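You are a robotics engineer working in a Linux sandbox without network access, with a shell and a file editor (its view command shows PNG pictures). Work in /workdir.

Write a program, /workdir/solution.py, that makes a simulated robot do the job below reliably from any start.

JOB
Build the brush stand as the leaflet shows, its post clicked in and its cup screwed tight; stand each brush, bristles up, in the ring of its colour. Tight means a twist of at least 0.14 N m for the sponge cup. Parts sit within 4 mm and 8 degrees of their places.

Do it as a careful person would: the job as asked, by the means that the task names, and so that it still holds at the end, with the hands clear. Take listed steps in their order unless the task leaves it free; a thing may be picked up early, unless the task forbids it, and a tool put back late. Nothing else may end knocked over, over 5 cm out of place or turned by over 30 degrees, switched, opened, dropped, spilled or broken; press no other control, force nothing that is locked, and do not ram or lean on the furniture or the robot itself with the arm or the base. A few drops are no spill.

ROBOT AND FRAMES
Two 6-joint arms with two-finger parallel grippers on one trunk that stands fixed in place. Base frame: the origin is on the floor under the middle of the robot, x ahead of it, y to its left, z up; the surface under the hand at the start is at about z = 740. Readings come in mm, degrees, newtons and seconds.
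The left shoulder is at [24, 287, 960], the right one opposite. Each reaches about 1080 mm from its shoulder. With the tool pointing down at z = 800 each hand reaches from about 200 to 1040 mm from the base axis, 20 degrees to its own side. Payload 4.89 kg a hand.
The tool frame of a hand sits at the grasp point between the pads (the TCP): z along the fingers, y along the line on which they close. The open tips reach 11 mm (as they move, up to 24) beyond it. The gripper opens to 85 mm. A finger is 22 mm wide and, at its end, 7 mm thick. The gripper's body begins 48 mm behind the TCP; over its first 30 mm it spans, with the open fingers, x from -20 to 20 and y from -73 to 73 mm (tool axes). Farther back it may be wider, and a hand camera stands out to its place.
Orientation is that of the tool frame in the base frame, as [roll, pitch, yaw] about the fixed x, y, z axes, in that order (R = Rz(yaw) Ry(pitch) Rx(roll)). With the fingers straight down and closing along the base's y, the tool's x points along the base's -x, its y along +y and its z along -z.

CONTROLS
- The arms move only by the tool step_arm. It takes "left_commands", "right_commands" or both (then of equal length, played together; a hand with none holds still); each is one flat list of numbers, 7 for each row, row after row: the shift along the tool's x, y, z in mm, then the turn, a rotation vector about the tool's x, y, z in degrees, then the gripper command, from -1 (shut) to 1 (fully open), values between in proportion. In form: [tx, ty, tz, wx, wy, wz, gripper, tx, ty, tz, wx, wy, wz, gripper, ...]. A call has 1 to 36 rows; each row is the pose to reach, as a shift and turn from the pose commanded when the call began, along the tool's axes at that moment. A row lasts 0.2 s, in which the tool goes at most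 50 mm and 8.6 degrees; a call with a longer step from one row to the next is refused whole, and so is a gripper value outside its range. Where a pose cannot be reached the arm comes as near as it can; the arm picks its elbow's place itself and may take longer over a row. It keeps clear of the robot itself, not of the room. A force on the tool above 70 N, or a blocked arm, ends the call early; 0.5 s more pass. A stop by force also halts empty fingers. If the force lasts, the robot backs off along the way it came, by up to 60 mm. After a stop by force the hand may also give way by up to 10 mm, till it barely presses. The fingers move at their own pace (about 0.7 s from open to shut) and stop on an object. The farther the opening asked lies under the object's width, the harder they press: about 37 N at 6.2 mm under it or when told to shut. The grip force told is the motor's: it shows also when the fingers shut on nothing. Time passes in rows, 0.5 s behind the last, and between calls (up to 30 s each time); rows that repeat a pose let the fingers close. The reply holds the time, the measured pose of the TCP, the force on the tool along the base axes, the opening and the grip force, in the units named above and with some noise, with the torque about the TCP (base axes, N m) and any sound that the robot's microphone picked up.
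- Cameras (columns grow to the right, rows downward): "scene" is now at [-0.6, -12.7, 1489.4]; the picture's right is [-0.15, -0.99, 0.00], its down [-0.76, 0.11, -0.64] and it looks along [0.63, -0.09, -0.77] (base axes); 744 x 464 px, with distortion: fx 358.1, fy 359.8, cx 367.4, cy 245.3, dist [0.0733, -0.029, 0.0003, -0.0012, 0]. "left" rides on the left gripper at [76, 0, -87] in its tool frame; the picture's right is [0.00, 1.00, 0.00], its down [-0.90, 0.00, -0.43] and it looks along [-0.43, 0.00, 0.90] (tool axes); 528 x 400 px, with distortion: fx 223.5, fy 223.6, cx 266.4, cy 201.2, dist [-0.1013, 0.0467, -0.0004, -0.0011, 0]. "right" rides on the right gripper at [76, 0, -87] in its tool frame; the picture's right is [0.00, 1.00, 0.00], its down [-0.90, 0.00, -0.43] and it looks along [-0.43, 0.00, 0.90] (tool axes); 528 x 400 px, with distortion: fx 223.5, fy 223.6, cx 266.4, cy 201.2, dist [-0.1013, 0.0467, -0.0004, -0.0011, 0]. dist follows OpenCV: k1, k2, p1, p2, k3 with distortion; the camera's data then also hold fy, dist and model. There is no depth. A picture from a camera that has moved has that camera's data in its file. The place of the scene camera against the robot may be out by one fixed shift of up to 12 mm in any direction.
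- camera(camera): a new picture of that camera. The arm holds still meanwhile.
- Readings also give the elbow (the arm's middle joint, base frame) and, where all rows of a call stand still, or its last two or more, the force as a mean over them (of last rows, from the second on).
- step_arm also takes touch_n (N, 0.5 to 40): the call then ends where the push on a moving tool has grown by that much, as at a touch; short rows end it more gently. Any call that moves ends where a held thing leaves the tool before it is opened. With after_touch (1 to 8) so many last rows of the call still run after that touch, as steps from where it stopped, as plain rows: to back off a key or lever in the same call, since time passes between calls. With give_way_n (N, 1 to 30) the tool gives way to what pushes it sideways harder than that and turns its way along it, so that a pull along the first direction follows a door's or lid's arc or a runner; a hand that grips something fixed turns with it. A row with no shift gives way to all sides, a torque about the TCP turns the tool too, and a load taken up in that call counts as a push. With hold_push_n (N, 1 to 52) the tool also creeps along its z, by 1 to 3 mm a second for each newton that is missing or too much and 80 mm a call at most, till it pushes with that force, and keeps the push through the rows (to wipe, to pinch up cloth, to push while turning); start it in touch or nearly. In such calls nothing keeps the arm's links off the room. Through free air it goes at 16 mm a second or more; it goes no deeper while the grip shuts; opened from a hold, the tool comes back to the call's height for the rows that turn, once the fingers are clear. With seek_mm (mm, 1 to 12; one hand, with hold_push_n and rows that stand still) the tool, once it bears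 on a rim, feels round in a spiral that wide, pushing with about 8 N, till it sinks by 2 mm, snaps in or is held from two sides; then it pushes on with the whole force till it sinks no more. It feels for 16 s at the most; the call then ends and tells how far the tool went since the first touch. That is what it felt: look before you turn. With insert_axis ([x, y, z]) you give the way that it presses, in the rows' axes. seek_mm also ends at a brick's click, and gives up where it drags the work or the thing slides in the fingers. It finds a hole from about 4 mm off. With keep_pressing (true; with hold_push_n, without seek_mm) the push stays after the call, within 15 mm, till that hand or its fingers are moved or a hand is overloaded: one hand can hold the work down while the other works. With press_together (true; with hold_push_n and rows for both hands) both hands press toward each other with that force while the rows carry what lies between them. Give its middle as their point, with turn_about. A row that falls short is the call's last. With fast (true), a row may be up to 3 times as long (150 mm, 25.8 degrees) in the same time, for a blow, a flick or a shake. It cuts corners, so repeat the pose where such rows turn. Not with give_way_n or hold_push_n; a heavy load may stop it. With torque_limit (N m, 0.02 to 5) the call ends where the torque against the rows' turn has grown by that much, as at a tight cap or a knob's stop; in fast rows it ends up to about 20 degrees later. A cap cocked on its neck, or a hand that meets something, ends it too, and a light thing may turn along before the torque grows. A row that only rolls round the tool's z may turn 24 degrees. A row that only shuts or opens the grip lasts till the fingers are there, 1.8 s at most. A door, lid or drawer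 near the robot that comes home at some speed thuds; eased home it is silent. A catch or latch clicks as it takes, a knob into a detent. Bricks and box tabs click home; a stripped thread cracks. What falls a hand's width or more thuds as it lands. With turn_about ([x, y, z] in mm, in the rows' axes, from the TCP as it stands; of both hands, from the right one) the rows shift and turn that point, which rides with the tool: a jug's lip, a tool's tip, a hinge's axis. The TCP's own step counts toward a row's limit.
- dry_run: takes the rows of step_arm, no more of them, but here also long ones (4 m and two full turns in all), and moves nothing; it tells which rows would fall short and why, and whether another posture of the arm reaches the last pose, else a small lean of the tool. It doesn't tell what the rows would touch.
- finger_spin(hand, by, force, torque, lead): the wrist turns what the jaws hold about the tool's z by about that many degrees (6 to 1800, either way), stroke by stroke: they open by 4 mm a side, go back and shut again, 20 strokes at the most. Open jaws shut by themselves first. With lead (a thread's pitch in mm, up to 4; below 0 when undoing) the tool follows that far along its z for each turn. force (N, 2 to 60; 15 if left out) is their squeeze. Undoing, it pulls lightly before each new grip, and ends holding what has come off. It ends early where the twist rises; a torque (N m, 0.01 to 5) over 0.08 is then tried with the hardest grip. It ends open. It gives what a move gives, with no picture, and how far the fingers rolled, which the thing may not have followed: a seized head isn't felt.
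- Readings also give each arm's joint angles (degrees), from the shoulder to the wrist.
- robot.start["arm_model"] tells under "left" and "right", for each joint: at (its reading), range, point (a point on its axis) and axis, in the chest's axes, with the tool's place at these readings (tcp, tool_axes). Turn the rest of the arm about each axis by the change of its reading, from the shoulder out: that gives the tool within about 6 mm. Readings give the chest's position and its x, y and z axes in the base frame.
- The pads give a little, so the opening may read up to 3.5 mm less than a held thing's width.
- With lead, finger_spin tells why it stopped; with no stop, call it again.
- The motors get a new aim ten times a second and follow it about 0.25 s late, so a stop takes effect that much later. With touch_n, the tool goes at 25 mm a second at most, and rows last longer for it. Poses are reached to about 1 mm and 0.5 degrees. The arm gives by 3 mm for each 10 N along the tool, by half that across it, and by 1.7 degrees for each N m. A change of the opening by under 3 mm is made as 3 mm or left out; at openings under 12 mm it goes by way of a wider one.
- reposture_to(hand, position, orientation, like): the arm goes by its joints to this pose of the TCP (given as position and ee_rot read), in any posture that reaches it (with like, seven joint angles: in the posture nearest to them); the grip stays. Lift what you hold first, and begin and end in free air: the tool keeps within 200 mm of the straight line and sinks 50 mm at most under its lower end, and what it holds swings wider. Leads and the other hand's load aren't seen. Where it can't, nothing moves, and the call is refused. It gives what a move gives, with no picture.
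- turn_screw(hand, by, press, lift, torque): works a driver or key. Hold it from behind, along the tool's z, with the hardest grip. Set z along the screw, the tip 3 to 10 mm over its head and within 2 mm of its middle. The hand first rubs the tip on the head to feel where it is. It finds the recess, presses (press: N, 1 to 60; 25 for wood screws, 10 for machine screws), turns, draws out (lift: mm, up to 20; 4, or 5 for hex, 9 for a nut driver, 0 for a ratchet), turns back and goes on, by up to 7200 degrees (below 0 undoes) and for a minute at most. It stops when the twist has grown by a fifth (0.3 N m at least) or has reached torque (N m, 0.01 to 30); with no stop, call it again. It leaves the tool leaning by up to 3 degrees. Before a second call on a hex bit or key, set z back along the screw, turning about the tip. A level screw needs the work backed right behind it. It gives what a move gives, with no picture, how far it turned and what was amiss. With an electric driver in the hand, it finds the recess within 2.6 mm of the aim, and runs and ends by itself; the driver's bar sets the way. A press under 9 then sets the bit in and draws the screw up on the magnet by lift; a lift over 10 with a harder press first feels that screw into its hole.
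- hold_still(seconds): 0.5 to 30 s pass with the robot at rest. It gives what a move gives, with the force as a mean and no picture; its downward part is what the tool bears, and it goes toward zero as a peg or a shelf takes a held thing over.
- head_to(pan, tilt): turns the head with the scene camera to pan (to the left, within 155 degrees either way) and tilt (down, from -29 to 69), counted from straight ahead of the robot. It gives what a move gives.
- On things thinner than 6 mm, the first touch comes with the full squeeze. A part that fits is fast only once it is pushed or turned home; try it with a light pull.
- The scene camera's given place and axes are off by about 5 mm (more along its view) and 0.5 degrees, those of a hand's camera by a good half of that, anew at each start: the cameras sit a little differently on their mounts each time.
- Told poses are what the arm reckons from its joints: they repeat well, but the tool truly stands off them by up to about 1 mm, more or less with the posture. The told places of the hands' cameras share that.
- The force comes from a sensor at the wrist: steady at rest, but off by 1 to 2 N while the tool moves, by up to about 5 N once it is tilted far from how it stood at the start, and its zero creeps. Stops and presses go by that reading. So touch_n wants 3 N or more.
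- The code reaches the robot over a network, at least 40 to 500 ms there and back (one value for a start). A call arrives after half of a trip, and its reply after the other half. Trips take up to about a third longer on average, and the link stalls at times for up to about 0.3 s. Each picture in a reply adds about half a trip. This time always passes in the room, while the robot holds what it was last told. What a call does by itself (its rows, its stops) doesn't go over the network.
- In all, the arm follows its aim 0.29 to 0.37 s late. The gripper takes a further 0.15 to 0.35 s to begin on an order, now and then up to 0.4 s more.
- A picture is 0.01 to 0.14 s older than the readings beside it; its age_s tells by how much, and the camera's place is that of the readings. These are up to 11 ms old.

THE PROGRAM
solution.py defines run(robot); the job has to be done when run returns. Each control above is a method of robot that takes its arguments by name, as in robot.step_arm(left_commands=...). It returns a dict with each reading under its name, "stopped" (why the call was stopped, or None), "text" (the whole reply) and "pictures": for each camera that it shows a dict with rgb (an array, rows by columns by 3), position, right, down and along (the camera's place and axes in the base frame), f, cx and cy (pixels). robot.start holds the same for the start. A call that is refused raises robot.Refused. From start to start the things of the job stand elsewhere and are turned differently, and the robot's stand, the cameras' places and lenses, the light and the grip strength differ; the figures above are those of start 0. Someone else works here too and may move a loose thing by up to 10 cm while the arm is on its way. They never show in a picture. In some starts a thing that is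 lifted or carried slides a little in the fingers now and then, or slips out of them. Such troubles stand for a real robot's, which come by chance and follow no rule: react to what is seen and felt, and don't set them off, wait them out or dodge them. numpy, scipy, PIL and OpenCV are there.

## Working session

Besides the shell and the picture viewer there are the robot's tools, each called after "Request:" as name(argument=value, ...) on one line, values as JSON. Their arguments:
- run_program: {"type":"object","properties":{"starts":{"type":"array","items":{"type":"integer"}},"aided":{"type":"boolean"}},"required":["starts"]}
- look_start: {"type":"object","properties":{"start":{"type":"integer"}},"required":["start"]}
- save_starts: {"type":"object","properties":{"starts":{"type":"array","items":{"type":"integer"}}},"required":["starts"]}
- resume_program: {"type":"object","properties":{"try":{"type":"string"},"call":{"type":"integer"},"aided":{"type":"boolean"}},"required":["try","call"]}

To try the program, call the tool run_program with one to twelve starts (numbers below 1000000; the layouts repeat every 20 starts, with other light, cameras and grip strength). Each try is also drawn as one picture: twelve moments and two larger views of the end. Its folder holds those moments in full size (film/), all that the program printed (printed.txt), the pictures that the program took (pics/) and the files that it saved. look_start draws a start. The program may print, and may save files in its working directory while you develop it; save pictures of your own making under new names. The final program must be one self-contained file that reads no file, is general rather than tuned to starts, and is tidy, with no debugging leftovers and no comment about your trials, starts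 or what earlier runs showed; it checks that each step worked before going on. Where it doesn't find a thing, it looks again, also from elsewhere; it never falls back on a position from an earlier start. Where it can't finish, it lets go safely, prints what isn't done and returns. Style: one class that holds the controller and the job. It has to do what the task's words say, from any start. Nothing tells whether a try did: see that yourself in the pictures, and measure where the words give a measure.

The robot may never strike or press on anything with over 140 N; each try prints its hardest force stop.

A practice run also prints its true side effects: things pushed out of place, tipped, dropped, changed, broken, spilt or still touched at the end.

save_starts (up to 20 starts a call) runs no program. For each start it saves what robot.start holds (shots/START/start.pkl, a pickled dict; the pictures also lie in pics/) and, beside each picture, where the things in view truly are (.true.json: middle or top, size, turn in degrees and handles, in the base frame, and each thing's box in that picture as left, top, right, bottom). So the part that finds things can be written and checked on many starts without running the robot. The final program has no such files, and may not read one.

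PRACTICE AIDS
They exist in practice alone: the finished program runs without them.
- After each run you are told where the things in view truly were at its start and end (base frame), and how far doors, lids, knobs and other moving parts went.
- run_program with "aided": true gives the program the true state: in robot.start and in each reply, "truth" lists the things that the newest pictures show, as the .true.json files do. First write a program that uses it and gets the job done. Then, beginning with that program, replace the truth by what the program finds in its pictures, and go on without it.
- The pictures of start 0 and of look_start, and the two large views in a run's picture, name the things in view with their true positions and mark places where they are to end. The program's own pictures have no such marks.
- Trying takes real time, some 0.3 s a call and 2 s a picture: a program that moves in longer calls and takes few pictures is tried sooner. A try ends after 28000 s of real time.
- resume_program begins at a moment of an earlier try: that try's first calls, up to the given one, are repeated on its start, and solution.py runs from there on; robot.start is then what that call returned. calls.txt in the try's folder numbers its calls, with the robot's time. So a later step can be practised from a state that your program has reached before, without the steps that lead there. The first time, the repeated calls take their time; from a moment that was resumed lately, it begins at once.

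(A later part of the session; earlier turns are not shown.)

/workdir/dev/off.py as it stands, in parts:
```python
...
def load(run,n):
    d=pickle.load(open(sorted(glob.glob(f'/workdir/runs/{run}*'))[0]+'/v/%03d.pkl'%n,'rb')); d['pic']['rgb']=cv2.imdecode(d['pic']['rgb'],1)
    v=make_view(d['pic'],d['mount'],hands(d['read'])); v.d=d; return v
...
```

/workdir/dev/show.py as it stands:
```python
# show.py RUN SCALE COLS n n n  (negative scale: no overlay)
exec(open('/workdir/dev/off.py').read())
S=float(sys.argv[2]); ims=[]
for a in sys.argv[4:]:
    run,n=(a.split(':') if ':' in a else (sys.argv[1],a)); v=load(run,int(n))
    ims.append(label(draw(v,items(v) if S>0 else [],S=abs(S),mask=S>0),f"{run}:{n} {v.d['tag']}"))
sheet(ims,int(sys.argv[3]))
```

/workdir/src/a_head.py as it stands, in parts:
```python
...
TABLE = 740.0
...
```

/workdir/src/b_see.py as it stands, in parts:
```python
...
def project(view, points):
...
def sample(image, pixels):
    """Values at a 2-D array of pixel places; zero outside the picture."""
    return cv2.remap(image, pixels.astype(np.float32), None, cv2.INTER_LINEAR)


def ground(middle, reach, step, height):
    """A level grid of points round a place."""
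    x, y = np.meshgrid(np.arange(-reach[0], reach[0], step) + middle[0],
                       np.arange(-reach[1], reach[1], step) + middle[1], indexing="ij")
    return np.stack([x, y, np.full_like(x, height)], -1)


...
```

Request:
run_program(starts=[240,241,242,243,244,245,246,247,248,249,250,251], aided=true)

```text
start 240: the program ran to its end; ended at 890 s after 592 calls; force stops 0; side effects: none; picture: runs/029_start240/film.png
truly, at the start (base frame, mm): black sleeve middle [475.0, 265.0, 774.0], turned -143.0 degrees; guide disc middle [630.0, 183.0, 766.0], turned -90.0 degrees; gold sleeve middle [521.0, 113.0, 776.0], turned -90.0 degrees; blending egg middle [463.0, 113.0, 783.0], turned -90.0 degrees; pink powder brush middle [649.0, -292.0, 832.0], turned -86.0 degrees; teal crease brush middle [496.0, -242.0, 820.0], turned -86.0 degrees; red blush brush middle [570.0, -237.0, 828.0], turned -86.0 degrees; yellow shadow brush middle [504.0, -362.0, 818.0], turned -86.0 degrees; purple buffing brush middle [579.0, -357.0, 826.0], turned -86.0 degrees; green brow brush middle [575.0, -297.0, 816.0], turned -86.0 degrees; blue contour brush middle [654.0, -352.0, 828.0], turned -86.0 degrees; orange smudge brush middle [500.0, -302.0, 816.0], turned -86.0 degrees; white highlight brush middle [645.0, -232.0, 830.0], turned -86.0 degrees; gold post middle [525.0, 261.0, 805.0], turned -90.0 degrees; sponge cup middle [495.0, 178.0, 769.0], turned -90.0 degrees; brush block middle [574.0, -297.0, 758.0], turned -86.0 degrees
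truly, at the end (base frame, mm): guide disc middle [576.0, -50.0, 808.0], turned -89.0 degrees; gold sleeve middle [572.0, -50.0, 838.0], turned -89.0 degrees; blending egg middle [571.0, -50.0, 905.0], turned -105.0 degrees; pink powder brush middle [516.0, -30.0, 832.0], turned -41.0 degrees; teal crease brush middle [542.0, 1.0, 820.0], turned -89.0 degrees; red blush brush middle [582.0, 8.0, 828.0], turned -40.0 degrees; yellow shadow brush middle [618.0, -12.0, 818.0], turned 152.0 degrees; purple buffing brush middle [632.0, -50.0, 826.0], turned -56.0 degrees; green brow brush middle [618.0, -89.0, 816.0], turned -41.0 degrees; blue contour brush middle [583.0, -110.0, 828.0], turned 4.0 degrees; orange smudge brush middle [541.0, -103.0, 816.0], turned 34.0 degrees; white highlight brush middle [515.0, -71.0, 830.0], turned 4.0 degrees; sponge cup middle [572.0, -50.0, 872.0], turned -130.0 degrees; purple pyjama shorts middle [610.0, -911.0, 773.0], its own corners (two of the hem, then the upper outer ends) [[559.0, -903.0, 741.0], [565.0, -1022.0, 741.0], [674.0, -1035.0, 745.0], [699.0, -885.0, 743.0]], the middle of its top edge [628.0, -990.0, 741.0], 18% lying open; brush block middle [574.0, -297.0, 758.0], turned -86.0 degrees; parts board middle [578.0, 183.0, 748.0], turned -90.0 degrees
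The stand is built and every brush stands in its ring.
real 593 cpu 46

start 241: the program ran to its end; ended at 987 s after 620 calls; force stops 0; side effects: none; picture: runs/029_start241/film.png
truly, at the start (base frame, mm): black sleeve middle [446.0, 270.0, 774.0], turned 137.0 degrees; guide disc middle [634.0, 233.0, 766.0], turned -91.0 degrees; gold sleeve middle [495.0, 239.0, 776.0], turned 170.0 degrees; blending egg middle [466.0, 167.0, 783.0], turned -91.0 degrees; pink powder brush middle [619.0, -222.0, 832.0], turned -85.0 degrees; teal crease brush middle [465.0, -175.0, 820.0], turned -85.0 degrees; red blush brush middle [540.0, -169.0, 828.0], turned -85.0 degrees; yellow shadow brush middle [475.0, -295.0, 818.0], turned -85.0 degrees; purple buffing brush middle [550.0, -288.0, 826.0], turned -85.0 degrees; green brow brush middle [545.0, -229.0, 816.0], turned -85.0 degrees; blue contour brush middle [624.0, -282.0, 828.0], turned -85.0 degrees; orange smudge brush middle [470.0, -235.0, 816.0], turned -85.0 degrees; white highlight brush middle [614.0, -163.0, 830.0], turned -85.0 degrees; gold post middle [531.0, 313.0, 805.0], turned -91.0 degrees; sponge cup middle [440.0, 365.0, 758.0], turned 44.0 degrees; brush block middle [544.0, -229.0, 758.0], turned -85.0 degrees
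truly, at the end (base frame, mm): guide disc middle [576.0, 1.0, 808.0], turned -90.0 degrees; gold sleeve middle [571.0, 1.0, 838.0], turned 126.0 degrees; blending egg middle [571.0, 2.0, 905.0], turned -108.0 degrees; pink powder brush middle [515.0, 22.0, 832.0], turned -41.0 degrees; teal crease brush middle [542.0, 53.0, 820.0], turned -88.0 degrees; red blush brush middle [582.0, 59.0, 828.0], turned -39.0 degrees; yellow shadow brush middle [617.0, 40.0, 818.0], turned 141.0 degrees; purple buffing brush middle [632.0, 1.0, 826.0], turned -59.0 degrees; green brow brush middle [618.0, -37.0, 816.0], turned -41.0 degrees; blue contour brush middle [582.0, -58.0, 828.0], turned 4.0 degrees; orange smudge brush middle [541.0, -51.0, 816.0], turned 18.0 degrees; white highlight brush middle [515.0, -20.0, 830.0], turned 2.0 degrees; sponge cup middle [571.0, 1.0, 872.0], turned -141.0 degrees; purple pyjama shorts middle [610.0, -861.0, 773.0], its own corners (two of the hem, then the upper outer ends) [[559.0, -853.0, 741.0], [565.0, -972.0, 741.0], [674.0, -985.0, 745.0], [699.0, -835.0, 743.0]], the middle of its top edge [628.0, -940.0, 741.0], 18% lying open; brush block middle [545.0, -229.0, 758.0], turned -85.0 degrees; parts board middle [582.0, 234.0, 748.0], turned -91.0 degrees
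The stand is built and every brush stands in its ring.
real 632 cpu 52

start 242: the program ran to its end; ended at 1087 s after 575 calls; force stops 0; side effects: none; picture: runs/029_start242/film.png
truly, at the start (base frame, mm): black sleeve middle [416.0, 342.0, 774.0], turned -166.0 degrees; guide disc middle [586.0, 260.0, 766.0], turned -88.0 degrees; gold sleeve middle [397.0, 244.0, 776.0], turned 68.0 degrees; blending egg middle [420.0, 185.0, 783.0], turned -88.0 degrees; pink powder brush middle [590.0, -223.0, 832.0], turned -87.0 degrees; teal crease brush middle [437.0, -171.0, 820.0], turned -87.0 degrees; red blush brush middle [512.0, -167.0, 828.0], turned -87.0 degrees; yellow shadow brush middle [444.0, -291.0, 818.0], turned -87.0 degrees; purple buffing brush middle [519.0, -287.0, 826.0], turned -87.0 degrees; green brow brush middle [515.0, -227.0, 816.0], turned -87.0 degrees; blue contour brush middle [594.0, -282.0, 828.0], turned -87.0 degrees; orange smudge brush middle [440.0, -231.0, 816.0], turned -87.0 degrees; white highlight brush middle [587.0, -163.0, 830.0], turned -87.0 degrees; gold post middle [479.0, 335.0, 805.0], turned -88.0 degrees; sponge cup middle [451.0, 251.0, 769.0], turned -88.0 degrees; parts board middle [534.0, 258.0, 748.0], turned -88.0 degrees
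truly, at the end (base frame, mm): guide disc middle [526.0, 1.0, 808.0], turned -90.0 degrees; gold sleeve middle [521.0, 1.0, 838.0], turned 68.0 degrees; blending egg middle [521.0, 2.0, 904.0], turned -105.0 degrees; pink powder brush middle [465.0, 21.0, 832.0], turned -43.0 degrees; teal crease brush middle [492.0, 53.0, 820.0], turned -89.0 degrees; red blush brush middle [532.0, 60.0, 828.0], turned -41.0 degrees; yellow shadow brush middle [568.0, 38.0, 818.0], turned 139.0 degrees; purple buffing brush middle [582.0, 1.0, 826.0], turned -60.0 degrees; green brow brush middle [568.0, -39.0, 816.0], turned -43.0 degrees; blue contour brush middle [532.0, -59.0, 828.0], turned 2.0 degrees; orange smudge brush middle [492.0, -52.0, 816.0], turned 32.0 degrees; white highlight brush middle [465.0, -20.0, 830.0], turned -13.0 degrees; sponge cup middle [521.0, 0.0, 872.0], turned 80.0 degrees; purple pyjama shorts middle [560.0, -861.0, 773.0], its own corners (two of the hem, then the upper outer ends) [[509.0, -853.0, 741.0], [515.0, -972.0, 741.0], [624.0, -985.0, 745.0], [649.0, -835.0, 743.0]], the middle of its top edge [578.0, -940.0, 741.0], 18% lying open; parts board middle [534.0, 258.0, 748.0], turned -88.0 degrees; brush block middle [515.0, -227.0, 758.0], turned -87.0 degrees
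The stand is built and every brush stands in its ring.
real 663 cpu 46

start 243: the program ran to its end; ended at 876 s after 575 calls; force stops 0; side effects: none; picture: runs/029_start243/film.png
truly, at the start (base frame, mm): black sleeve middle [582.0, 180.0, 774.0], turned -113.0 degrees; guide disc middle [739.0, 257.0, 766.0], turned -99.0 degrees; gold sleeve middle [809.0, 112.0, 776.0], turned 133.0 degrees; blending egg middle [561.0, 120.0, 783.0], turned -90.0 degrees; pink powder brush middle [732.0, -304.0, 832.0], turned -89.0 degrees; teal crease brush middle [581.0, -246.0, 820.0], turned -89.0 degrees; red blush brush middle [656.0, -245.0, 828.0], turned -89.0 degrees; yellow shadow brush middle [583.0, -366.0, 818.0], turned -89.0 degrees; purple buffing brush middle [658.0, -365.0, 826.0], turned -89.0 degrees; green brow brush middle [657.0, -305.0, 816.0], turned -89.0 degrees; blue contour brush middle [733.0, -364.0, 828.0], turned -89.0 degrees; orange smudge brush middle [582.0, -306.0, 816.0], turned -89.0 degrees; white highlight brush middle [731.0, -244.0, 830.0], turned -89.0 degrees; gold post middle [623.0, 268.0, 805.0], turned -90.0 degrees; sponge cup middle [686.0, 119.0, 769.0], turned 69.0 degrees; brush block middle [657.0, -306.0, 758.0], turned -89.0 degrees
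truly, at the end (base frame, mm): guide disc middle [675.0, -49.0, 808.0], turned -90.0 degrees; gold sleeve middle [670.0, -49.0, 838.0], turned 108.0 degrees; blending egg middle [671.0, -48.0, 905.0], turned -106.0 degrees; pink powder brush middle [615.0, -28.0, 832.0], turned -44.0 degrees; teal crease brush middle [641.0, 4.0, 820.0], turned -89.0 degrees; red blush brush middle [681.0, 10.0, 828.0], turned -44.0 degrees; yellow shadow brush middle [717.0, -10.0, 818.0], turned -164.0 degrees; purple buffing brush middle [731.0, -48.0, 826.0], turned -61.0 degrees; green brow brush middle [717.0, -87.0, 816.0], turned -45.0 degrees; blue contour brush middle [682.0, -107.0, 828.0], turned 1.0 degrees; orange smudge brush middle [642.0, -100.0, 816.0], turned 16.0 degrees; white highlight brush middle [615.0, -69.0, 830.0], turned 1.0 degrees; sponge cup middle [671.0, -49.0, 872.0], turned 0.0 degrees; brush block middle [657.0, -306.0, 758.0], turned -89.0 degrees; purple pyjama shorts middle [710.0, -911.0, 773.0], its own corners (two of the hem, then the upper outer ends) [[659.0, -902.0, 741.0], [666.0, -1022.0, 741.0], [774.0, -1034.0, 745.0], [800.0, -885.0, 743.0]], the middle of its top edge [729.0, -989.0, 741.0], 18% lying open; parts board middle [676.0, 190.0, 748.0], turned -90.0 degrees
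The stand is built and every brush stands in its ring.
real 592 cpu 46

start 244: the program ran to its end; ended at 952 s after 591 calls; force stops 0; side effects: none; picture: runs/029_start244/film.png
truly, at the start (base frame, mm): black sleeve middle [612.0, 217.0, 774.0], turned -96.0 degrees; guide disc middle [729.0, 198.0, 766.0], turned -87.0 degrees; gold sleeve middle [624.0, 123.0, 776.0], turned -87.0 degrees; blending egg middle [547.0, 183.0, 783.0], turned -71.0 degrees; pink powder brush middle [740.0, -275.0, 832.0], turned -91.0 degrees; teal crease brush middle [591.0, -211.0, 820.0], turned -91.0 degrees; red blush brush middle [666.0, -213.0, 828.0], turned -91.0 degrees; yellow shadow brush middle [588.0, -331.0, 818.0], turned -91.0 degrees; purple buffing brush middle [663.0, -333.0, 826.0], turned -91.0 degrees; green brow brush middle [665.0, -273.0, 816.0], turned -91.0 degrees; blue contour brush middle [738.0, -335.0, 828.0], turned -91.0 degrees; orange smudge brush middle [590.0, -271.0, 816.0], turned -91.0 degrees; white highlight brush middle [741.0, -215.0, 830.0], turned -91.0 degrees; gold post middle [621.0, 271.0, 805.0], turned -87.0 degrees; sponge cup middle [533.0, 316.0, 758.0], turned -165.0 degrees; brush block middle [664.0, -274.0, 758.0], turned -91.0 degrees
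truly, at the end (base frame, mm): guide disc middle [676.0, -50.0, 808.0], turned -90.0 degrees; gold sleeve middle [672.0, -50.0, 838.0], turned -103.0 degrees; blending egg middle [672.0, -51.0, 904.0], turned -87.0 degrees; pink powder brush middle [615.0, -29.0, 832.0], turned -47.0 degrees; teal crease brush middle [642.0, 3.0, 820.0], turned -77.0 degrees; red blush brush middle [682.0, 10.0, 828.0], turned -46.0 degrees; yellow shadow brush middle [718.0, -12.0, 818.0], turned -166.0 degrees; purple buffing brush middle [731.0, -50.0, 826.0], turned -61.0 degrees; green brow brush middle [717.0, -88.0, 816.0], turned -47.0 degrees; blue contour brush middle [682.0, -109.0, 828.0], turned -1.0 degrees; orange smudge brush middle [641.0, -101.0, 816.0], turned 14.0 degrees; white highlight brush middle [615.0, -69.0, 830.0], turned -16.0 degrees; sponge cup middle [672.0, -50.0, 872.0], turned -85.0 degrees; purple pyjama shorts middle [710.0, -911.0, 773.0], its own corners (two of the hem, then the upper outer ends) [[659.0, -902.0, 741.0], [666.0, -1022.0, 741.0], [774.0, -1034.0, 745.0], [800.0, -885.0, 743.0]], the middle of its top edge [729.0, -989.0, 741.0], 18% lying open; parts board middle [677.0, 195.0, 748.0], turned -87.0 degrees; brush block middle [664.0, -274.0, 758.0], turned -92.0 degrees
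The stand is built and every brush stands in its ring.
real 631 cpu 51

start 245: the program ran to its end; ended at 1111 s after 595 calls; force stops 0; side effects: none; picture: runs/029_start245/film.png
truly, at the start (base frame, mm): black sleeve middle [437.0, 69.0, 774.0], turned 94.0 degrees; guide disc middle [593.0, 247.0, 766.0], turned -14.0 degrees; gold sleeve middle [397.0, 218.0, 776.0], turned -23.0 degrees; blending egg middle [495.0, 58.0, 783.0], turned -53.0 degrees; pink powder brush middle [590.0, -348.0, 832.0], turned -95.0 degrees; teal crease brush middle [445.0, -276.0, 820.0], turned -95.0 degrees; red blush brush middle [520.0, -282.0, 828.0], turned -95.0 degrees; yellow shadow brush middle [435.0, -396.0, 818.0], turned -95.0 degrees; purple buffing brush middle [510.0, -402.0, 826.0], turned -95.0 degrees; green brow brush middle [515.0, -342.0, 816.0], turned -95.0 degrees; blue contour brush middle [585.0, -408.0, 828.0], turned -95.0 degrees; orange smudge brush middle [440.0, -336.0, 816.0], turned -95.0 degrees; white highlight brush middle [595.0, -289.0, 830.0], turned -95.0 degrees; gold post middle [455.0, 206.0, 805.0], turned -81.0 degrees; sponge cup middle [439.0, 119.0, 769.0], turned -81.0 degrees; parts board middle [520.0, 138.0, 748.0], turned -81.0 degrees
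truly, at the end (base frame, mm): guide disc middle [526.0, -100.0, 808.0], turned -89.0 degrees; gold sleeve middle [521.0, -100.0, 838.0], turned -55.0 degrees; blending egg middle [521.0, -101.0, 905.0], turned -65.0 degrees; pink powder brush middle [465.0, -80.0, 832.0], turned -78.0 degrees; teal crease brush middle [491.0, -49.0, 820.0], turned -85.0 degrees; red blush brush middle [532.0, -41.0, 828.0], turned -47.0 degrees; yellow shadow brush middle [567.0, -61.0, 818.0], turned 133.0 degrees; purple buffing brush middle [582.0, -99.0, 826.0], turned -48.0 degrees; green brow brush middle [569.0, -138.0, 816.0], turned 12.0 degrees; blue contour brush middle [533.0, -158.0, 828.0], turned 9.0 degrees; orange smudge brush middle [492.0, -152.0, 816.0], turned 42.0 degrees; white highlight brush middle [465.0, -121.0, 830.0], turned 2.0 degrees; sponge cup middle [522.0, -100.0, 872.0], turned -89.0 degrees; purple pyjama shorts middle [560.0, -961.0, 773.0], its own corners (two of the hem, then the upper outer ends) [[509.0, -952.0, 741.0], [516.0, -1072.0, 741.0], [624.0, -1084.0, 745.0], [650.0, -935.0, 743.0]], the middle of its top edge [579.0, -1039.0, 741.0], 18% lying open; brush block middle [514.0, -342.0, 758.0], turned -95.0 degrees; parts board middle [520.0, 138.0, 748.0], turned -81.0 degrees
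The stand is built and every brush stands in its ring.
real 666 cpu 48

start 246: the program ran to its end; ended at 10 s after 8 calls; force stops 0; side effects: none; picture: runs/029_start246/film.png
truly, at the start (base frame, mm): black sleeve middle [456.0, 168.0, 774.0], turned 132.0 degrees; guide disc middle [623.0, 108.0, 766.0], turned -84.0 degrees; gold sleeve middle [438.0, 88.0, 776.0], turned -113.0 degrees; blending egg middle [465.0, 20.0, 783.0], turned -84.0 degrees; pink powder brush middle [642.0, -376.0, 832.0], turned -88.0 degrees; teal crease brush middle [490.0, -321.0, 820.0], turned -88.0 degrees; red blush brush middle [565.0, -318.0, 828.0], turned -88.0 degrees; yellow shadow brush middle [494.0, -441.0, 818.0], turned -88.0 degrees; purple buffing brush middle [569.0, -438.0, 826.0], turned -88.0 degrees; green brow brush middle [567.0, -378.0, 816.0], turned -88.0 degrees; blue contour brush middle [644.0, -436.0, 828.0], turned -88.0 degrees; orange smudge brush middle [492.0, -381.0, 816.0], turned -88.0 degrees; white highlight brush middle [640.0, -316.0, 830.0], turned -88.0 degrees; gold post middle [510.0, 174.0, 805.0], turned -84.0 degrees; sponge cup middle [489.0, 88.0, 769.0], turned -84.0 degrees; parts board middle [571.0, 102.0, 748.0], turned -84.0 degrees
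truly, at the end (base frame, mm): black sleeve middle [456.0, 168.0, 774.0], turned 132.0 degrees; guide disc middle [623.0, 108.0, 766.0], turned -84.0 degrees; gold sleeve middle [438.0, 88.0, 776.0], turned -113.0 degrees; blending egg middle [465.0, 20.0, 783.0], turned -84.0 degrees; pink powder brush middle [642.0, -376.0, 832.0], turned -88.0 degrees; teal crease brush middle [490.0, -321.0, 820.0], turned -88.0 degrees; red blush brush middle [565.0, -318.0, 828.0], turned -88.0 degrees; yellow shadow brush middle [494.0, -441.0, 818.0], turned -88.0 degrees; purple buffing brush middle [569.0, -438.0, 826.0], turned -88.0 degrees; green brow brush middle [567.0, -378.0, 816.0], turned -88.0 degrees; blue contour brush middle [644.0, -436.0, 828.0], turned -88.0 degrees; orange smudge brush middle [492.0, -381.0, 816.0], turned -88.0 degrees; white highlight brush middle [640.0, -316.0, 830.0], turned -88.0 degrees; gold post middle [510.0, 174.0, 805.0], turned -84.0 degrees; sponge cup middle [489.0, 88.0, 769.0], turned -84.0 degrees; brush block middle [567.0, -379.0, 758.0], turned -88.0 degrees
Stopped: the foot, the board or the block is not in view.
Not in place: post, black sleeve, disc, gold sleeve, cup, egg, purple, green, yellow, red, teal, pink, white, orange, blue.
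real 7 cpu 1

start 247: the program ran to its end; ended at 1008 s after 578 calls; force stops 0; side effects: none; picture: runs/029_start247/film.png
truly, at the start (base frame, mm): black sleeve middle [486.0, 382.0, 774.0], turned -45.0 degrees; guide disc middle [674.0, 319.0, 766.0], turned -81.0 degrees; gold sleeve middle [578.0, 233.0, 776.0], turned -81.0 degrees; blending egg middle [520.0, 224.0, 783.0], turned -81.0 degrees; pink powder brush middle [693.0, -213.0, 832.0], turned -104.0 degrees; teal crease brush middle [561.0, -119.0, 820.0], turned -104.0 degrees; red blush brush middle [634.0, -137.0, 828.0], turned -104.0 degrees; yellow shadow brush middle [533.0, -236.0, 818.0], turned -104.0 degrees; purple buffing brush middle [606.0, -254.0, 826.0], turned -104.0 degrees; green brow brush middle [620.0, -196.0, 816.0], turned -104.0 degrees; blue contour brush middle [679.0, -272.0, 828.0], turned -104.0 degrees; orange smudge brush middle [547.0, -178.0, 816.0], turned -104.0 degrees; white highlight brush middle [707.0, -155.0, 830.0], turned -104.0 degrees; gold post middle [558.0, 380.0, 805.0], turned -81.0 degrees; sponge cup middle [488.0, 315.0, 769.0], turned 125.0 degrees; brush block middle [620.0, -196.0, 758.0], turned -104.0 degrees
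truly, at the end (base frame, mm): guide disc middle [626.0, 49.0, 808.0], turned -90.0 degrees; gold sleeve middle [622.0, 50.0, 838.0], turned -95.0 degrees; blending egg middle [621.0, 50.0, 905.0], turned -82.0 degrees; pink powder brush middle [566.0, 71.0, 832.0], turned -44.0 degrees; teal crease brush middle [592.0, 102.0, 820.0], turned -89.0 degrees; red blush brush middle [632.0, 109.0, 828.0], turned -14.0 degrees; yellow shadow brush middle [668.0, 88.0, 818.0], turned -162.0 degrees; purple buffing brush middle [682.0, 49.0, 826.0], turned -59.0 degrees; green brow brush middle [667.0, 11.0, 816.0], turned -44.0 degrees; blue contour brush middle [632.0, -10.0, 828.0], turned -13.0 degrees; orange smudge brush middle [591.0, -3.0, 816.0], turned -14.0 degrees; white highlight brush middle [565.0, 30.0, 830.0], turned -15.0 degrees; sponge cup middle [622.0, 50.0, 872.0], turned 114.0 degrees; purple pyjama shorts middle [660.0, -811.0, 773.0], its own corners (two of the hem, then the upper outer ends) [[609.0, -803.0, 741.0], [615.0, -922.0, 741.0], [724.0, -935.0, 745.0], [749.0, -785.0, 743.0]], the middle of its top edge [678.0, -890.0, 741.0], 18% lying open; parts board middle [623.0, 311.0, 748.0], turned -81.0 degrees; brush block middle [620.0, -196.0, 758.0], turned -104.0 degrees
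The stand is built and every brush stands in its ring.
real 629 cpu 48

start 248: the program ran to its end; ended at 1032 s after 578 calls; force stops 0; side effects: none; picture: runs/029_start248/film.png
truly, at the start (base frame, mm): black sleeve middle [505.0, 274.0, 753.0], turned 90.0 degrees; guide disc middle [741.0, 231.0, 766.0], turned 93.0 degrees; gold sleeve middle [546.0, 186.0, 776.0], turned 102.0 degrees; blending egg middle [565.0, 341.0, 783.0], turned 167.0 degrees; pink powder brush middle [745.0, -249.0, 832.0], turned -91.0 degrees; teal crease brush middle [595.0, -187.0, 820.0], turned -91.0 degrees; red blush brush middle [670.0, -188.0, 828.0], turned -91.0 degrees; yellow shadow brush middle [594.0, -307.0, 818.0], turned -91.0 degrees; purple buffing brush middle [669.0, -308.0, 826.0], turned -91.0 degrees; green brow brush middle [670.0, -248.0, 816.0], turned -91.0 degrees; blue contour brush middle [744.0, -309.0, 828.0], turned -91.0 degrees; orange smudge brush middle [595.0, -247.0, 816.0], turned -91.0 degrees; white highlight brush middle [745.0, -189.0, 830.0], turned -91.0 degrees; gold post middle [625.0, 341.0, 805.0], turned -92.0 degrees; sponge cup middle [603.0, 239.0, 769.0], turned -11.0 degrees; brush block middle [669.0, -248.0, 758.0], turned -91.0 degrees
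truly, at the end (base frame, mm): guide disc middle [676.0, 1.0, 808.0], turned -90.0 degrees; gold sleeve middle [672.0, 1.0, 838.0], turned 86.0 degrees; blending egg middle [671.0, 1.0, 905.0], turned 137.0 degrees; pink powder brush middle [616.0, 21.0, 832.0], turned -46.0 degrees; teal crease brush middle [642.0, 53.0, 820.0], turned -91.0 degrees; red blush brush middle [683.0, 60.0, 828.0], turned -45.0 degrees; yellow shadow brush middle [718.0, 40.0, 818.0], turned -150.0 degrees; purple buffing brush middle [732.0, 0.0, 826.0], turned -60.0 degrees; green brow brush middle [717.0, -38.0, 816.0], turned -46.0 degrees; blue contour brush middle [682.0, -58.0, 828.0], turned 0.0 degrees; orange smudge brush middle [641.0, -51.0, 816.0], turned 15.0 degrees; white highlight brush middle [616.0, -19.0, 830.0], turned 0.0 degrees; sponge cup middle [672.0, 0.0, 872.0], turned -36.0 degrees; purple pyjama shorts middle [710.0, -861.0, 773.0], its own corners (two of the hem, then the upper outer ends) [[659.0, -852.0, 741.0], [666.0, -972.0, 741.0], [774.0, -984.0, 745.0], [800.0, -835.0, 743.0]], the middle of its top edge [729.0, -939.0, 741.0], 18% lying open; parts board middle [674.0, 261.0, 748.0], turned -92.0 degrees; brush block middle [669.0, -248.0, 758.0], turned -90.0 degrees
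The stand is built and every brush stands in its ring.
real 663 cpu 48

start 249: the program ran to its end; ended at 1071 s after 647 calls; force stops 0; side effects: none; picture: runs/029_start249/film.png
truly, at the start (base frame, mm): black sleeve middle [414.0, 255.0, 774.0], turned 85.0 degrees; guide disc middle [589.0, 195.0, 766.0], turned -88.0 degrees; gold sleeve middle [369.0, 232.0, 754.0], turned 81.0 degrees; blending egg middle [424.0, 120.0, 783.0], turned -88.0 degrees; pink powder brush middle [563.0, -288.0, 832.0], turned -90.0 degrees; teal crease brush middle [414.0, -227.0, 820.0], turned -90.0 degrees; red blush brush middle [489.0, -228.0, 828.0], turned -90.0 degrees; yellow shadow brush middle [413.0, -347.0, 818.0], turned -90.0 degrees; purple buffing brush middle [488.0, -348.0, 826.0], turned -90.0 degrees; green brow brush middle [488.0, -288.0, 816.0], turned -90.0 degrees; blue contour brush middle [563.0, -348.0, 828.0], turned -90.0 degrees; orange smudge brush middle [413.0, -287.0, 816.0], turned -90.0 degrees; white highlight brush middle [564.0, -228.0, 830.0], turned -90.0 degrees; gold post middle [481.0, 270.0, 805.0], turned -88.0 degrees; sponge cup middle [454.0, 186.0, 769.0], turned -88.0 degrees; brush block middle [488.0, -288.0, 758.0], turned -90.0 degrees
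truly, at the end (base frame, mm): guide disc middle [526.0, -50.0, 808.0], turned -92.0 degrees; gold sleeve middle [521.0, -50.0, 838.0], turned -46.0 degrees; blending egg middle [521.0, -50.0, 905.0], turned -98.0 degrees; pink powder brush middle [465.0, -29.0, 832.0], turned -52.0 degrees; teal crease brush middle [492.0, 3.0, 820.0], turned -78.0 degrees; red blush brush middle [533.0, 10.0, 828.0], turned -47.0 degrees; yellow shadow brush middle [569.0, -12.0, 818.0], turned 147.0 degrees; purple buffing brush middle [582.0, -51.0, 826.0], turned -63.0 degrees; green brow brush middle [567.0, -89.0, 816.0], turned -49.0 degrees; blue contour brush middle [531.0, -109.0, 828.0], turned -2.0 degrees; orange smudge brush middle [491.0, -101.0, 816.0], turned 55.0 degrees; white highlight brush middle [465.0, -70.0, 830.0], turned -2.0 degrees; sponge cup middle [522.0, -50.0, 872.0], turned -132.0 degrees; purple pyjama shorts middle [560.0, -911.0, 773.0], its own corners (two of the hem, then the upper outer ends) [[509.0, -903.0, 741.0], [515.0, -1022.0, 741.0], [624.0, -1035.0, 745.0], [649.0, -885.0, 743.0]], the middle of its top edge [578.0, -990.0, 741.0], 18% lying open; brush block middle [488.0, -288.0, 758.0], turned -90.0 degrees; parts board middle [537.0, 193.0, 748.0], turned -88.0 degrees
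The stand is built and every brush stands in its ring.
real 722 cpu 91

start 250: the program ran to its end; ended at 1093 s after 703 calls; force stops 0; side effects: none; picture: runs/029_start250/film.png
truly, at the start (base frame, mm): black sleeve middle [435.0, 218.0, 774.0], turned -16.0 degrees; guide disc middle [581.0, 162.0, 766.0], turned -89.0 degrees; gold sleeve middle [473.0, 90.0, 776.0], turned -89.0 degrees; blending egg middle [334.0, 98.0, 757.0], turned -94.0 degrees; pink powder brush middle [584.0, -343.0, 832.0], turned -96.0 degrees; teal crease brush middle [441.0, -268.0, 820.0], turned -96.0 degrees; red blush brush middle [515.0, -275.0, 828.0], turned -96.0 degrees; yellow shadow brush middle [428.0, -387.0, 818.0], turned -96.0 degrees; purple buffing brush middle [503.0, -395.0, 826.0], turned -96.0 degrees; green brow brush middle [509.0, -335.0, 816.0], turned -96.0 degrees; blue contour brush middle [577.0, -403.0, 828.0], turned -96.0 degrees; orange smudge brush middle [434.0, -327.0, 816.0], turned -96.0 degrees; white highlight brush middle [590.0, -283.0, 830.0], turned -96.0 degrees; gold post middle [474.0, 238.0, 805.0], turned -89.0 degrees; sponge cup middle [446.0, 155.0, 769.0], turned -89.0 degrees; brush block middle [509.0, -335.0, 758.0], turned -96.0 degrees
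truly, at the end (base frame, mm): guide disc middle [526.0, -100.0, 808.0], turned -90.0 degrees; gold sleeve middle [521.0, -100.0, 838.0], turned -88.0 degrees; blending egg middle [521.0, -100.0, 905.0], turned 49.0 degrees; pink powder brush middle [466.0, -79.0, 832.0], turned -81.0 degrees; teal crease brush middle [492.0, -47.0, 820.0], turned -87.0 degrees; red blush brush middle [532.0, -40.0, 828.0], turned -42.0 degrees; yellow shadow brush middle [567.0, -61.0, 818.0], turned 142.0 degrees; purple buffing brush middle [583.0, -99.0, 826.0], turned -51.0 degrees; green brow brush middle [567.0, -139.0, 816.0], turned 38.0 degrees; blue contour brush middle [533.0, -160.0, 828.0], turned 4.0 degrees; orange smudge brush middle [492.0, -152.0, 816.0], turned 39.0 degrees; white highlight brush middle [466.0, -120.0, 830.0], turned -5.0 degrees; sponge cup middle [522.0, -100.0, 872.0], turned -116.0 degrees; purple pyjama shorts middle [560.0, -961.0, 773.0], its own corners (two of the hem, then the upper outer ends) [[509.0, -952.0, 741.0], [516.0, -1072.0, 741.0], [624.0, -1084.0, 745.0], [650.0, -935.0, 743.0]], the middle of its top edge [579.0, -1039.0, 741.0], 18% lying open; parts board middle [529.0, 161.0, 748.0], turned -89.0 degrees; brush block middle [509.0, -335.0, 758.0], turned -96.0 degrees
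The stand is built and every brush stands in its ring.
real 724 cpu 63

start 251: the program ran to its end; ended at 939 s after 555 calls; force stops 0; side effects: none; picture: runs/029_start251/film.png
truly, at the start (base frame, mm): black sleeve middle [609.0, 214.0, 774.0], turned -95.0 degrees; guide disc middle [728.0, 190.0, 766.0], turned -90.0 degrees; gold sleeve middle [586.0, 116.0, 776.0], turned 122.0 degrees; blending egg middle [553.0, 172.0, 783.0], turned 71.0 degrees; pink powder brush middle [717.0, -303.0, 832.0], turned -89.0 degrees; teal crease brush middle [566.0, -245.0, 820.0], turned -89.0 degrees; red blush brush middle [641.0, -244.0, 828.0], turned -89.0 degrees; yellow shadow brush middle [568.0, -365.0, 818.0], turned -89.0 degrees; purple buffing brush middle [643.0, -364.0, 826.0], turned -89.0 degrees; green brow brush middle [642.0, -304.0, 816.0], turned -89.0 degrees; blue contour brush middle [718.0, -363.0, 828.0], turned -89.0 degrees; orange smudge brush middle [567.0, -305.0, 816.0], turned -89.0 degrees; white highlight brush middle [716.0, -243.0, 830.0], turned -89.0 degrees; gold post middle [623.0, 268.0, 805.0], turned -90.0 degrees; sponge cup middle [551.0, 291.0, 769.0], turned 58.0 degrees; parts board middle [676.0, 190.0, 748.0], turned -90.0 degrees
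truly, at the end (base frame, mm): guide disc middle [676.0, -50.0, 808.0], turned -90.0 degrees; gold sleeve middle [672.0, -50.0, 838.0], turned 107.0 degrees; blending egg middle [672.0, -49.0, 905.0], turned 55.0 degrees; pink powder brush middle [616.0, -29.0, 832.0], turned -45.0 degrees; teal crease brush middle [643.0, 2.0, 820.0], turned -89.0 degrees; red blush brush middle [683.0, 9.0, 828.0], turned -44.0 degrees; yellow shadow brush middle [718.0, -11.0, 818.0], turned -164.0 degrees; purple buffing brush middle [732.0, -49.0, 826.0], turned -60.0 degrees; green brow brush middle [718.0, -88.0, 816.0], turned -59.0 degrees; blue contour brush middle [682.0, -109.0, 828.0], turned 1.0 degrees; orange smudge brush middle [643.0, -101.0, 816.0], turned 15.0 degrees; white highlight brush middle [616.0, -70.0, 830.0], turned 0.0 degrees; sponge cup middle [672.0, -50.0, 872.0], turned 32.0 degrees; brush block middle [642.0, -304.0, 758.0], turned -89.0 degrees; purple pyjama shorts middle [710.0, -911.0, 773.0], its own corners (two of the hem, then the upper outer ends) [[659.0, -903.0, 741.0], [665.0, -1022.0, 741.0], [774.0, -1035.0, 745.0], [799.0, -885.0, 743.0]], the middle of its top edge [728.0, -990.0, 741.0], 18% lying open; parts board middle [676.0, 190.0, 748.0], turned -90.0 degrees
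The stand is built and every brush stands in its ring.
real 607 cpu 47
```

```bash
cd /workdir; cut -c1-200 runs/029_start246/log.txt | head -70; python3 dev/show.py 029_start246 1 2 1 2 3 4
```

```text
   0.0  > calibrate left
   0.0  < calibrate  cpu 0.2
   0.0  > calibrate right
   0.0  < calibrate  cpu 0.2
   0.0  * view 1 scene
   0.0  > search ['foot']
   0.0   > sightings foot
   0.0      []
   0.0  < search ['foot'] cpu 0.1
   3.8  . step l [ 449.8  559.7 1080.1] [-0. -0.  0.] F [ 0.  -0.9 -0.1] g 85.3 0.1   
   5.8  . step r [ 449.5 -560.  1079.6] [ 0.  -0.1  0.2] F [ 0.   0.3 -0.1] g 85.3 0.1   
   7.0  . head r [ 449.5 -559.8 1079.6] [ 0.  -0.1  0.1] F [-0.4  0.2  0.1] g 85.3 0.1 {'pan': 0, 'tilt': 50}  
   7.0  * view 2 scene
   7.0  > search ['foot']
   7.0   > sightings foot
   7.0      []
   7.0  < search ['foot'] cpu 0.1
   8.5  . head r [ 449.5 -559.8 1079.6] [ 0.  -0.1  0.1] F [-0.2  0.3 -0.1] g 85.3 0.1 {'pan': 20, 'tilt': 50}  
   8.5  * view 3 scene
   8.5  > search ['foot']
   8.5   > sightings foot
   8.5      []
   8.5  < search ['foot'] cpu 0.1
  10.2  . head r [ 449.5 -559.8 1079.6] [ 0.  -0.1  0.1] F [-0.2  0.3 -0.1] g 85.3 0.0 {'pan': -20, 'tilt': 50}  
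  10.2  * view 4 scene
  10.2  > search ['foot']
  10.2   > sightings foot
  10.2      []
  10.2  < search ['foot'] cpu 0.1
```

View /workdir/pics/a.png

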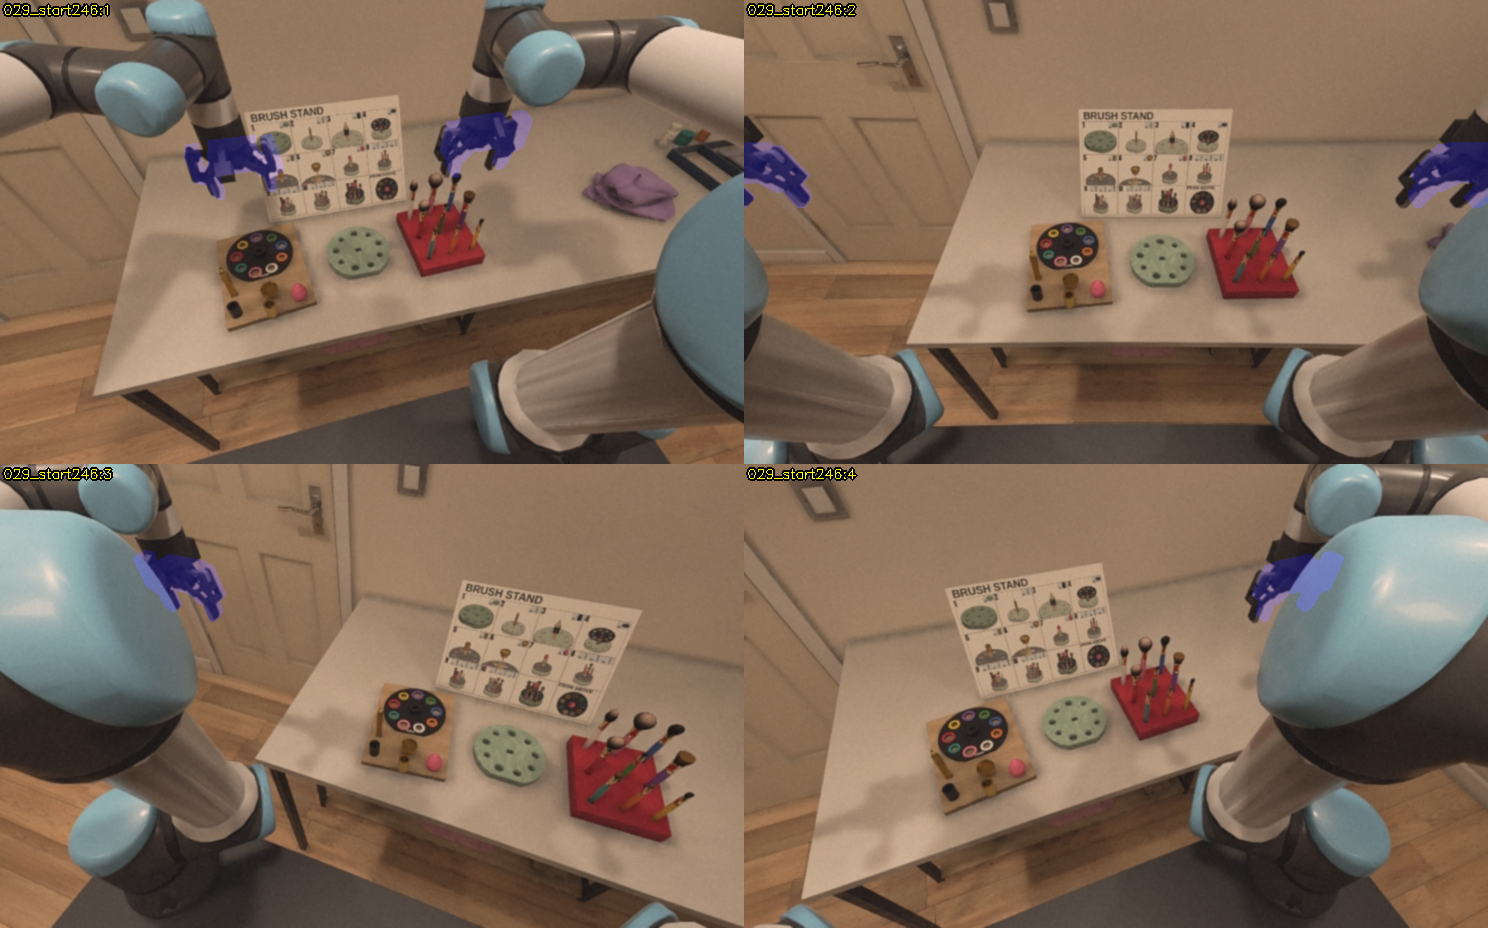

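Request:
save_starts(starts=[246,300,301,302,303,304,305,306,307,308,309,310,311,312,313,314,315,316,317,318])

```text
shots/246: start.pkl, pics/000_scene.true.json, pics/000_right.true.json, pics/000_left.true.json
shots/300: start.pkl, pics/000_scene.true.json, pics/000_right.true.json, pics/000_left.true.json
shots/301: start.pkl, pics/000_scene.true.json, pics/000_right.true.json, pics/000_left.true.json
shots/302: start.pkl, pics/000_scene.true.json, pics/000_right.true.json, pics/000_left.true.json
shots/303: start.pkl, pics/000_scene.true.json, pics/000_right.true.json, pics/000_left.true.json
shots/304: start.pkl, pics/000_scene.true.json, pics/000_right.true.json, pics/000_left.true.json
shots/305: start.pkl, pics/000_scene.true.json, pics/000_right.true.json, pics/000_left.true.json
shots/306: start.pkl, pics/000_scene.true.json, pics/000_right.true.json, pics/000_left.true.json
shots/307: start.pkl, pics/000_scene.true.json, pics/000_right.true.json, pics/000_left.true.json
shots/308: start.pkl, pics/000_scene.true.json, pics/000_right.true.json, pics/000_left.true.json
shots/309: start.pkl, pics/000_scene.true.json, pics/000_right.true.json, pics/000_left.true.json
shots/310: start.pkl, pics/000_scene.true.json, pics/000_right.true.json, pics/000_left.true.json
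shots/311: start.pkl, pics/000_scene.true.json, pics/000_right.true.json, pics/000_left.true.json
shots/312: start.pkl, pics/000_scene.true.json, pics/000_right.true.json, pics/000_left.true.json
shots/313: start.pkl, pics/000_scene.true.json, pics/000_right.true.json, pics/000_left.true.json
shots/314: start.pkl, pics/000_scene.true.json, pics/000_right.true.json, pics/000_left.true.json
shots/315: start.pkl, pics/000_scene.true.json, pics/000_right.true.json, pics/000_left.true.json
shots/316: start.pkl, pics/000_scene.true.json, pics/000_right.true.json, pics/000_left.true.json
shots/317: start.pkl, pics/000_scene.true.json, pics/000_right.true.json, pics/000_left.true.json
shots/318: start.pkl, pics/000_scene.true.json, pics/000_right.true.json, pics/000_left.true.json
```

```bash
cd /workdir && cat > dev/t42.py <<'EOF'
exec(open('/workdir/dev/off.py').read())
for n in (1,2):
    v=load('029_start246',n); t=sample(v.rgb,project(v,ground((560,0),(260,650),8.0,TABLE))).reshape(-1,3); t=t[t.min(1)>0]
    m=np.median(t,0); print(v.white,m,m.min()/m.max())
EOF
python3 dev/t42.py; ls shots | wc -l
```

```text
[133.7  130.94 103.14] [145.63 117.61  95.96] 0.65890515
[143.09 141.96 112.59] [156.18 130.74 107.41] 0.687739
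80
```

Request:
save_starts(starts=[319,320,321,322,323,324,325,326,327,328,329,330,331,332,333,334,335,336,337,338])

```text
shots/319: start.pkl, pics/000_scene.true.json, pics/000_right.true.json, pics/000_left.true.json
shots/320: start.pkl, pics/000_scene.true.json, pics/000_right.true.json, pics/000_left.true.json
shots/321: start.pkl, pics/000_scene.true.json, pics/000_right.true.json, pics/000_left.true.json
shots/322: start.pkl, pics/000_scene.true.json, pics/000_right.true.json, pics/000_left.true.json
shots/323: start.pkl, pics/000_scene.true.json, pics/000_right.true.json, pics/000_left.true.json
shots/324: start.pkl, pics/000_scene.true.json, pics/000_right.true.json, pics/000_left.true.json
shots/325: start.pkl, pics/000_scene.true.json, pics/000_right.true.json, pics/000_left.true.json
shots/326: start.pkl, pics/000_scene.true.json, pics/000_right.true.json, pics/000_left.true.json
shots/327: start.pkl, pics/000_scene.true.json, pics/000_right.true.json, pics/000_left.true.json
shots/328: start.pkl, pics/000_scene.true.json, pics/000_right.true.json, pics/000_left.true.json
shots/329: start.pkl, pics/000_scene.true.json, pics/000_right.true.json, pics/000_left.true.json
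shots/330: start.pkl, pics/000_scene.true.json, pics/000_right.true.json, pics/000_left.true.json
shots/331: start.pkl, pics/000_scene.true.json, pics/000_right.true.json, pics/000_left.true.json
shots/332: start.pkl, pics/000_scene.true.json, pics/000_right.true.json, pics/000_left.true.json
shots/333: start.pkl, pics/000_scene.true.json, pics/000_right.true.json, pics/000_left.true.json
shots/334: start.pkl, pics/000_scene.true.json, pics/000_right.true.json, pics/000_left.true.json
shots/335: start.pkl, pics/000_scene.true.json, pics/000_right.true.json, pics/000_left.true.json
shots/336: start.pkl, pics/000_scene.true.json, pics/000_right.true.json, pics/000_left.true.json
shots/337: start.pkl, pics/000_scene.true.json, pics/000_right.true.json, pics/000_left.true.json
shots/338: start.pkl, pics/000_scene.true.json, pics/000_right.true.json, pics/000_left.true.json
```

Request:
save_starts(starts=[339,340,341,342,343,344,345,346,347,348,349,350,351,352,353,354,355,356,357,358])

```text
shots/339: start.pkl, pics/000_scene.true.json, pics/000_right.true.json, pics/000_left.true.json
shots/340: start.pkl, pics/000_scene.true.json, pics/000_right.true.json, pics/000_left.true.json
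shots/341: start.pkl, pics/000_scene.true.json, pics/000_right.true.json, pics/000_left.true.json
shots/342: start.pkl, pics/000_scene.true.json, pics/000_right.true.json, pics/000_left.true.json
shots/343: start.pkl, pics/000_scene.true.json, pics/000_right.true.json, pics/000_left.true.json
shots/344: start.pkl, pics/000_scene.true.json, pics/000_right.true.json, pics/000_left.true.json
shots/345: start.pkl, pics/000_scene.true.json, pics/000_right.true.json, pics/000_left.true.json
shots/346: start.pkl, pics/000_scene.true.json, pics/000_right.true.json, pics/000_left.true.json
shots/347: start.pkl, pics/000_scene.true.json, pics/000_right.true.json, pics/000_left.true.json
shots/348: start.pkl, pics/000_scene.true.json, pics/000_right.true.json, pics/000_left.true.json
shots/349: start.pkl, pics/000_scene.true.json, pics/000_right.true.json, pics/000_left.true.json
shots/350: start.pkl, pics/000_scene.true.json, pics/000_right.true.json, pics/000_left.true.json
shots/351: start.pkl, pics/000_scene.true.json, pics/000_right.true.json, pics/000_left.true.json
shots/352: start.pkl, pics/000_scene.true.json, pics/000_right.true.json, pics/000_left.true.json
shots/353: start.pkl, pics/000_scene.true.json, pics/000_right.true.json, pics/000_left.true.json
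shots/354: start.pkl, pics/000_scene.true.json, pics/000_right.true.json, pics/000_left.true.json
shots/355: start.pkl, pics/000_scene.true.json, pics/000_right.true.json, pics/000_left.true.json
shots/356: start.pkl, pics/000_scene.true.json, pics/000_right.true.json, pics/000_left.true.json
shots/357: start.pkl, pics/000_scene.true.json, pics/000_right.true.json, pics/000_left.true.json
shots/358: start.pkl, pics/000_scene.true.json, pics/000_right.true.json, pics/000_left.true.json
```

Request:
save_starts(starts=[359,360,361,362,363,364,365,366,367,368,369,370,371,372,373,374,375,376,377,378])

```text
shots/359: start.pkl, pics/000_scene.true.json, pics/000_right.true.json, pics/000_left.true.json
shots/360: start.pkl, pics/000_scene.true.json, pics/000_right.true.json, pics/000_left.true.json
shots/361: start.pkl, pics/000_scene.true.json, pics/000_right.true.json, pics/000_left.true.json
shots/362: start.pkl, pics/000_scene.true.json, pics/000_right.true.json, pics/000_left.true.json
shots/363: start.pkl, pics/000_scene.true.json, pics/000_right.true.json, pics/000_left.true.json
shots/364: start.pkl, pics/000_scene.true.json, pics/000_right.true.json, pics/000_left.true.json
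shots/365: start.pkl, pics/000_scene.true.json, pics/000_right.true.json, pics/000_left.true.json
shots/366: start.pkl, pics/000_scene.true.json, pics/000_right.true.json, pics/000_left.true.json
shots/367: start.pkl, pics/000_scene.true.json, pics/000_right.true.json, pics/000_left.true.json
shots/368: start.pkl, pics/000_scene.true.json, pics/000_right.true.json, pics/000_left.true.json
shots/369: start.pkl, pics/000_scene.true.json, pics/000_right.true.json, pics/000_left.true.json
shots/370: start.pkl, pics/000_scene.true.json, pics/000_right.true.json, pics/000_left.true.json
shots/371: start.pkl, pics/000_scene.true.json, pics/000_right.true.json, pics/000_left.true.json
shots/372: start.pkl, pics/000_scene.true.json, pics/000_right.true.json, pics/000_left.true.json
shots/373: start.pkl, pics/000_scene.true.json, pics/000_right.true.json, pics/000_left.true.json
shots/374: start.pkl, pics/000_scene.true.json, pics/000_right.true.json, pics/000_left.true.json
shots/375: start.pkl, pics/000_scene.true.json, pics/000_right.true.json, pics/000_left.true.json
shots/376: start.pkl, pics/000_scene.true.json, pics/000_right.true.json, pics/000_left.true.json
shots/377: start.pkl, pics/000_scene.true.json, pics/000_right.true.json, pics/000_left.true.json
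shots/378: start.pkl, pics/000_scene.true.json, pics/000_right.true.json, pics/000_left.true.json
```

Request:
save_starts(starts=[379,380,381,382,383,384,385,386,387,388,389,390,391,392,393,394,395,396,397,398])

```text
shots/379: start.pkl, pics/000_scene.true.json, pics/000_right.true.json, pics/000_left.true.json
shots/380: start.pkl, pics/000_scene.true.json, pics/000_right.true.json, pics/000_left.true.json
shots/381: start.pkl, pics/000_scene.true.json, pics/000_right.true.json, pics/000_left.true.json
shots/382: start.pkl, pics/000_scene.true.json, pics/000_right.true.json, pics/000_left.true.json
shots/383: start.pkl, pics/000_scene.true.json, pics/000_right.true.json, pics/000_left.true.json
shots/384: start.pkl, pics/000_scene.true.json, pics/000_right.true.json, pics/000_left.true.json
shots/385: start.pkl, pics/000_scene.true.json, pics/000_right.true.json, pics/000_left.true.json
shots/386: start.pkl, pics/000_scene.true.json, pics/000_right.true.json, pics/000_left.true.json
shots/387: start.pkl, pics/000_scene.true.json, pics/000_right.true.json, pics/000_left.true.json
shots/388: start.pkl, pics/000_scene.true.json, pics/000_right.true.json, pics/000_left.true.json
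shots/389: start.pkl, pics/000_scene.true.json, pics/000_right.true.json, pics/000_left.true.json
shots/390: start.pkl, pics/000_scene.true.json, pics/000_right.true.json, pics/000_left.true.json
shots/391: start.pkl, pics/000_scene.true.json, pics/000_right.true.json, pics/000_left.true.json
shots/392: start.pkl, pics/000_scene.true.json, pics/000_right.true.json, pics/000_left.true.json
shots/393: start.pkl, pics/000_scene.true.json, pics/000_right.true.json, pics/000_left.true.json
shots/394: start.pkl, pics/000_scene.true.json, pics/000_right.true.json, pics/000_left.true.json
shots/395: start.pkl, pics/000_scene.true.json, pics/000_right.true.json, pics/000_left.true.json
shots/396: start.pkl, pics/000_scene.true.json, pics/000_right.true.json, pics/000_left.true.json
shots/397: start.pkl, pics/000_scene.true.json, pics/000_right.true.json, pics/000_left.true.json
shots/398: start.pkl, pics/000_scene.true.json, pics/000_right.true.json, pics/000_left.true.json
```

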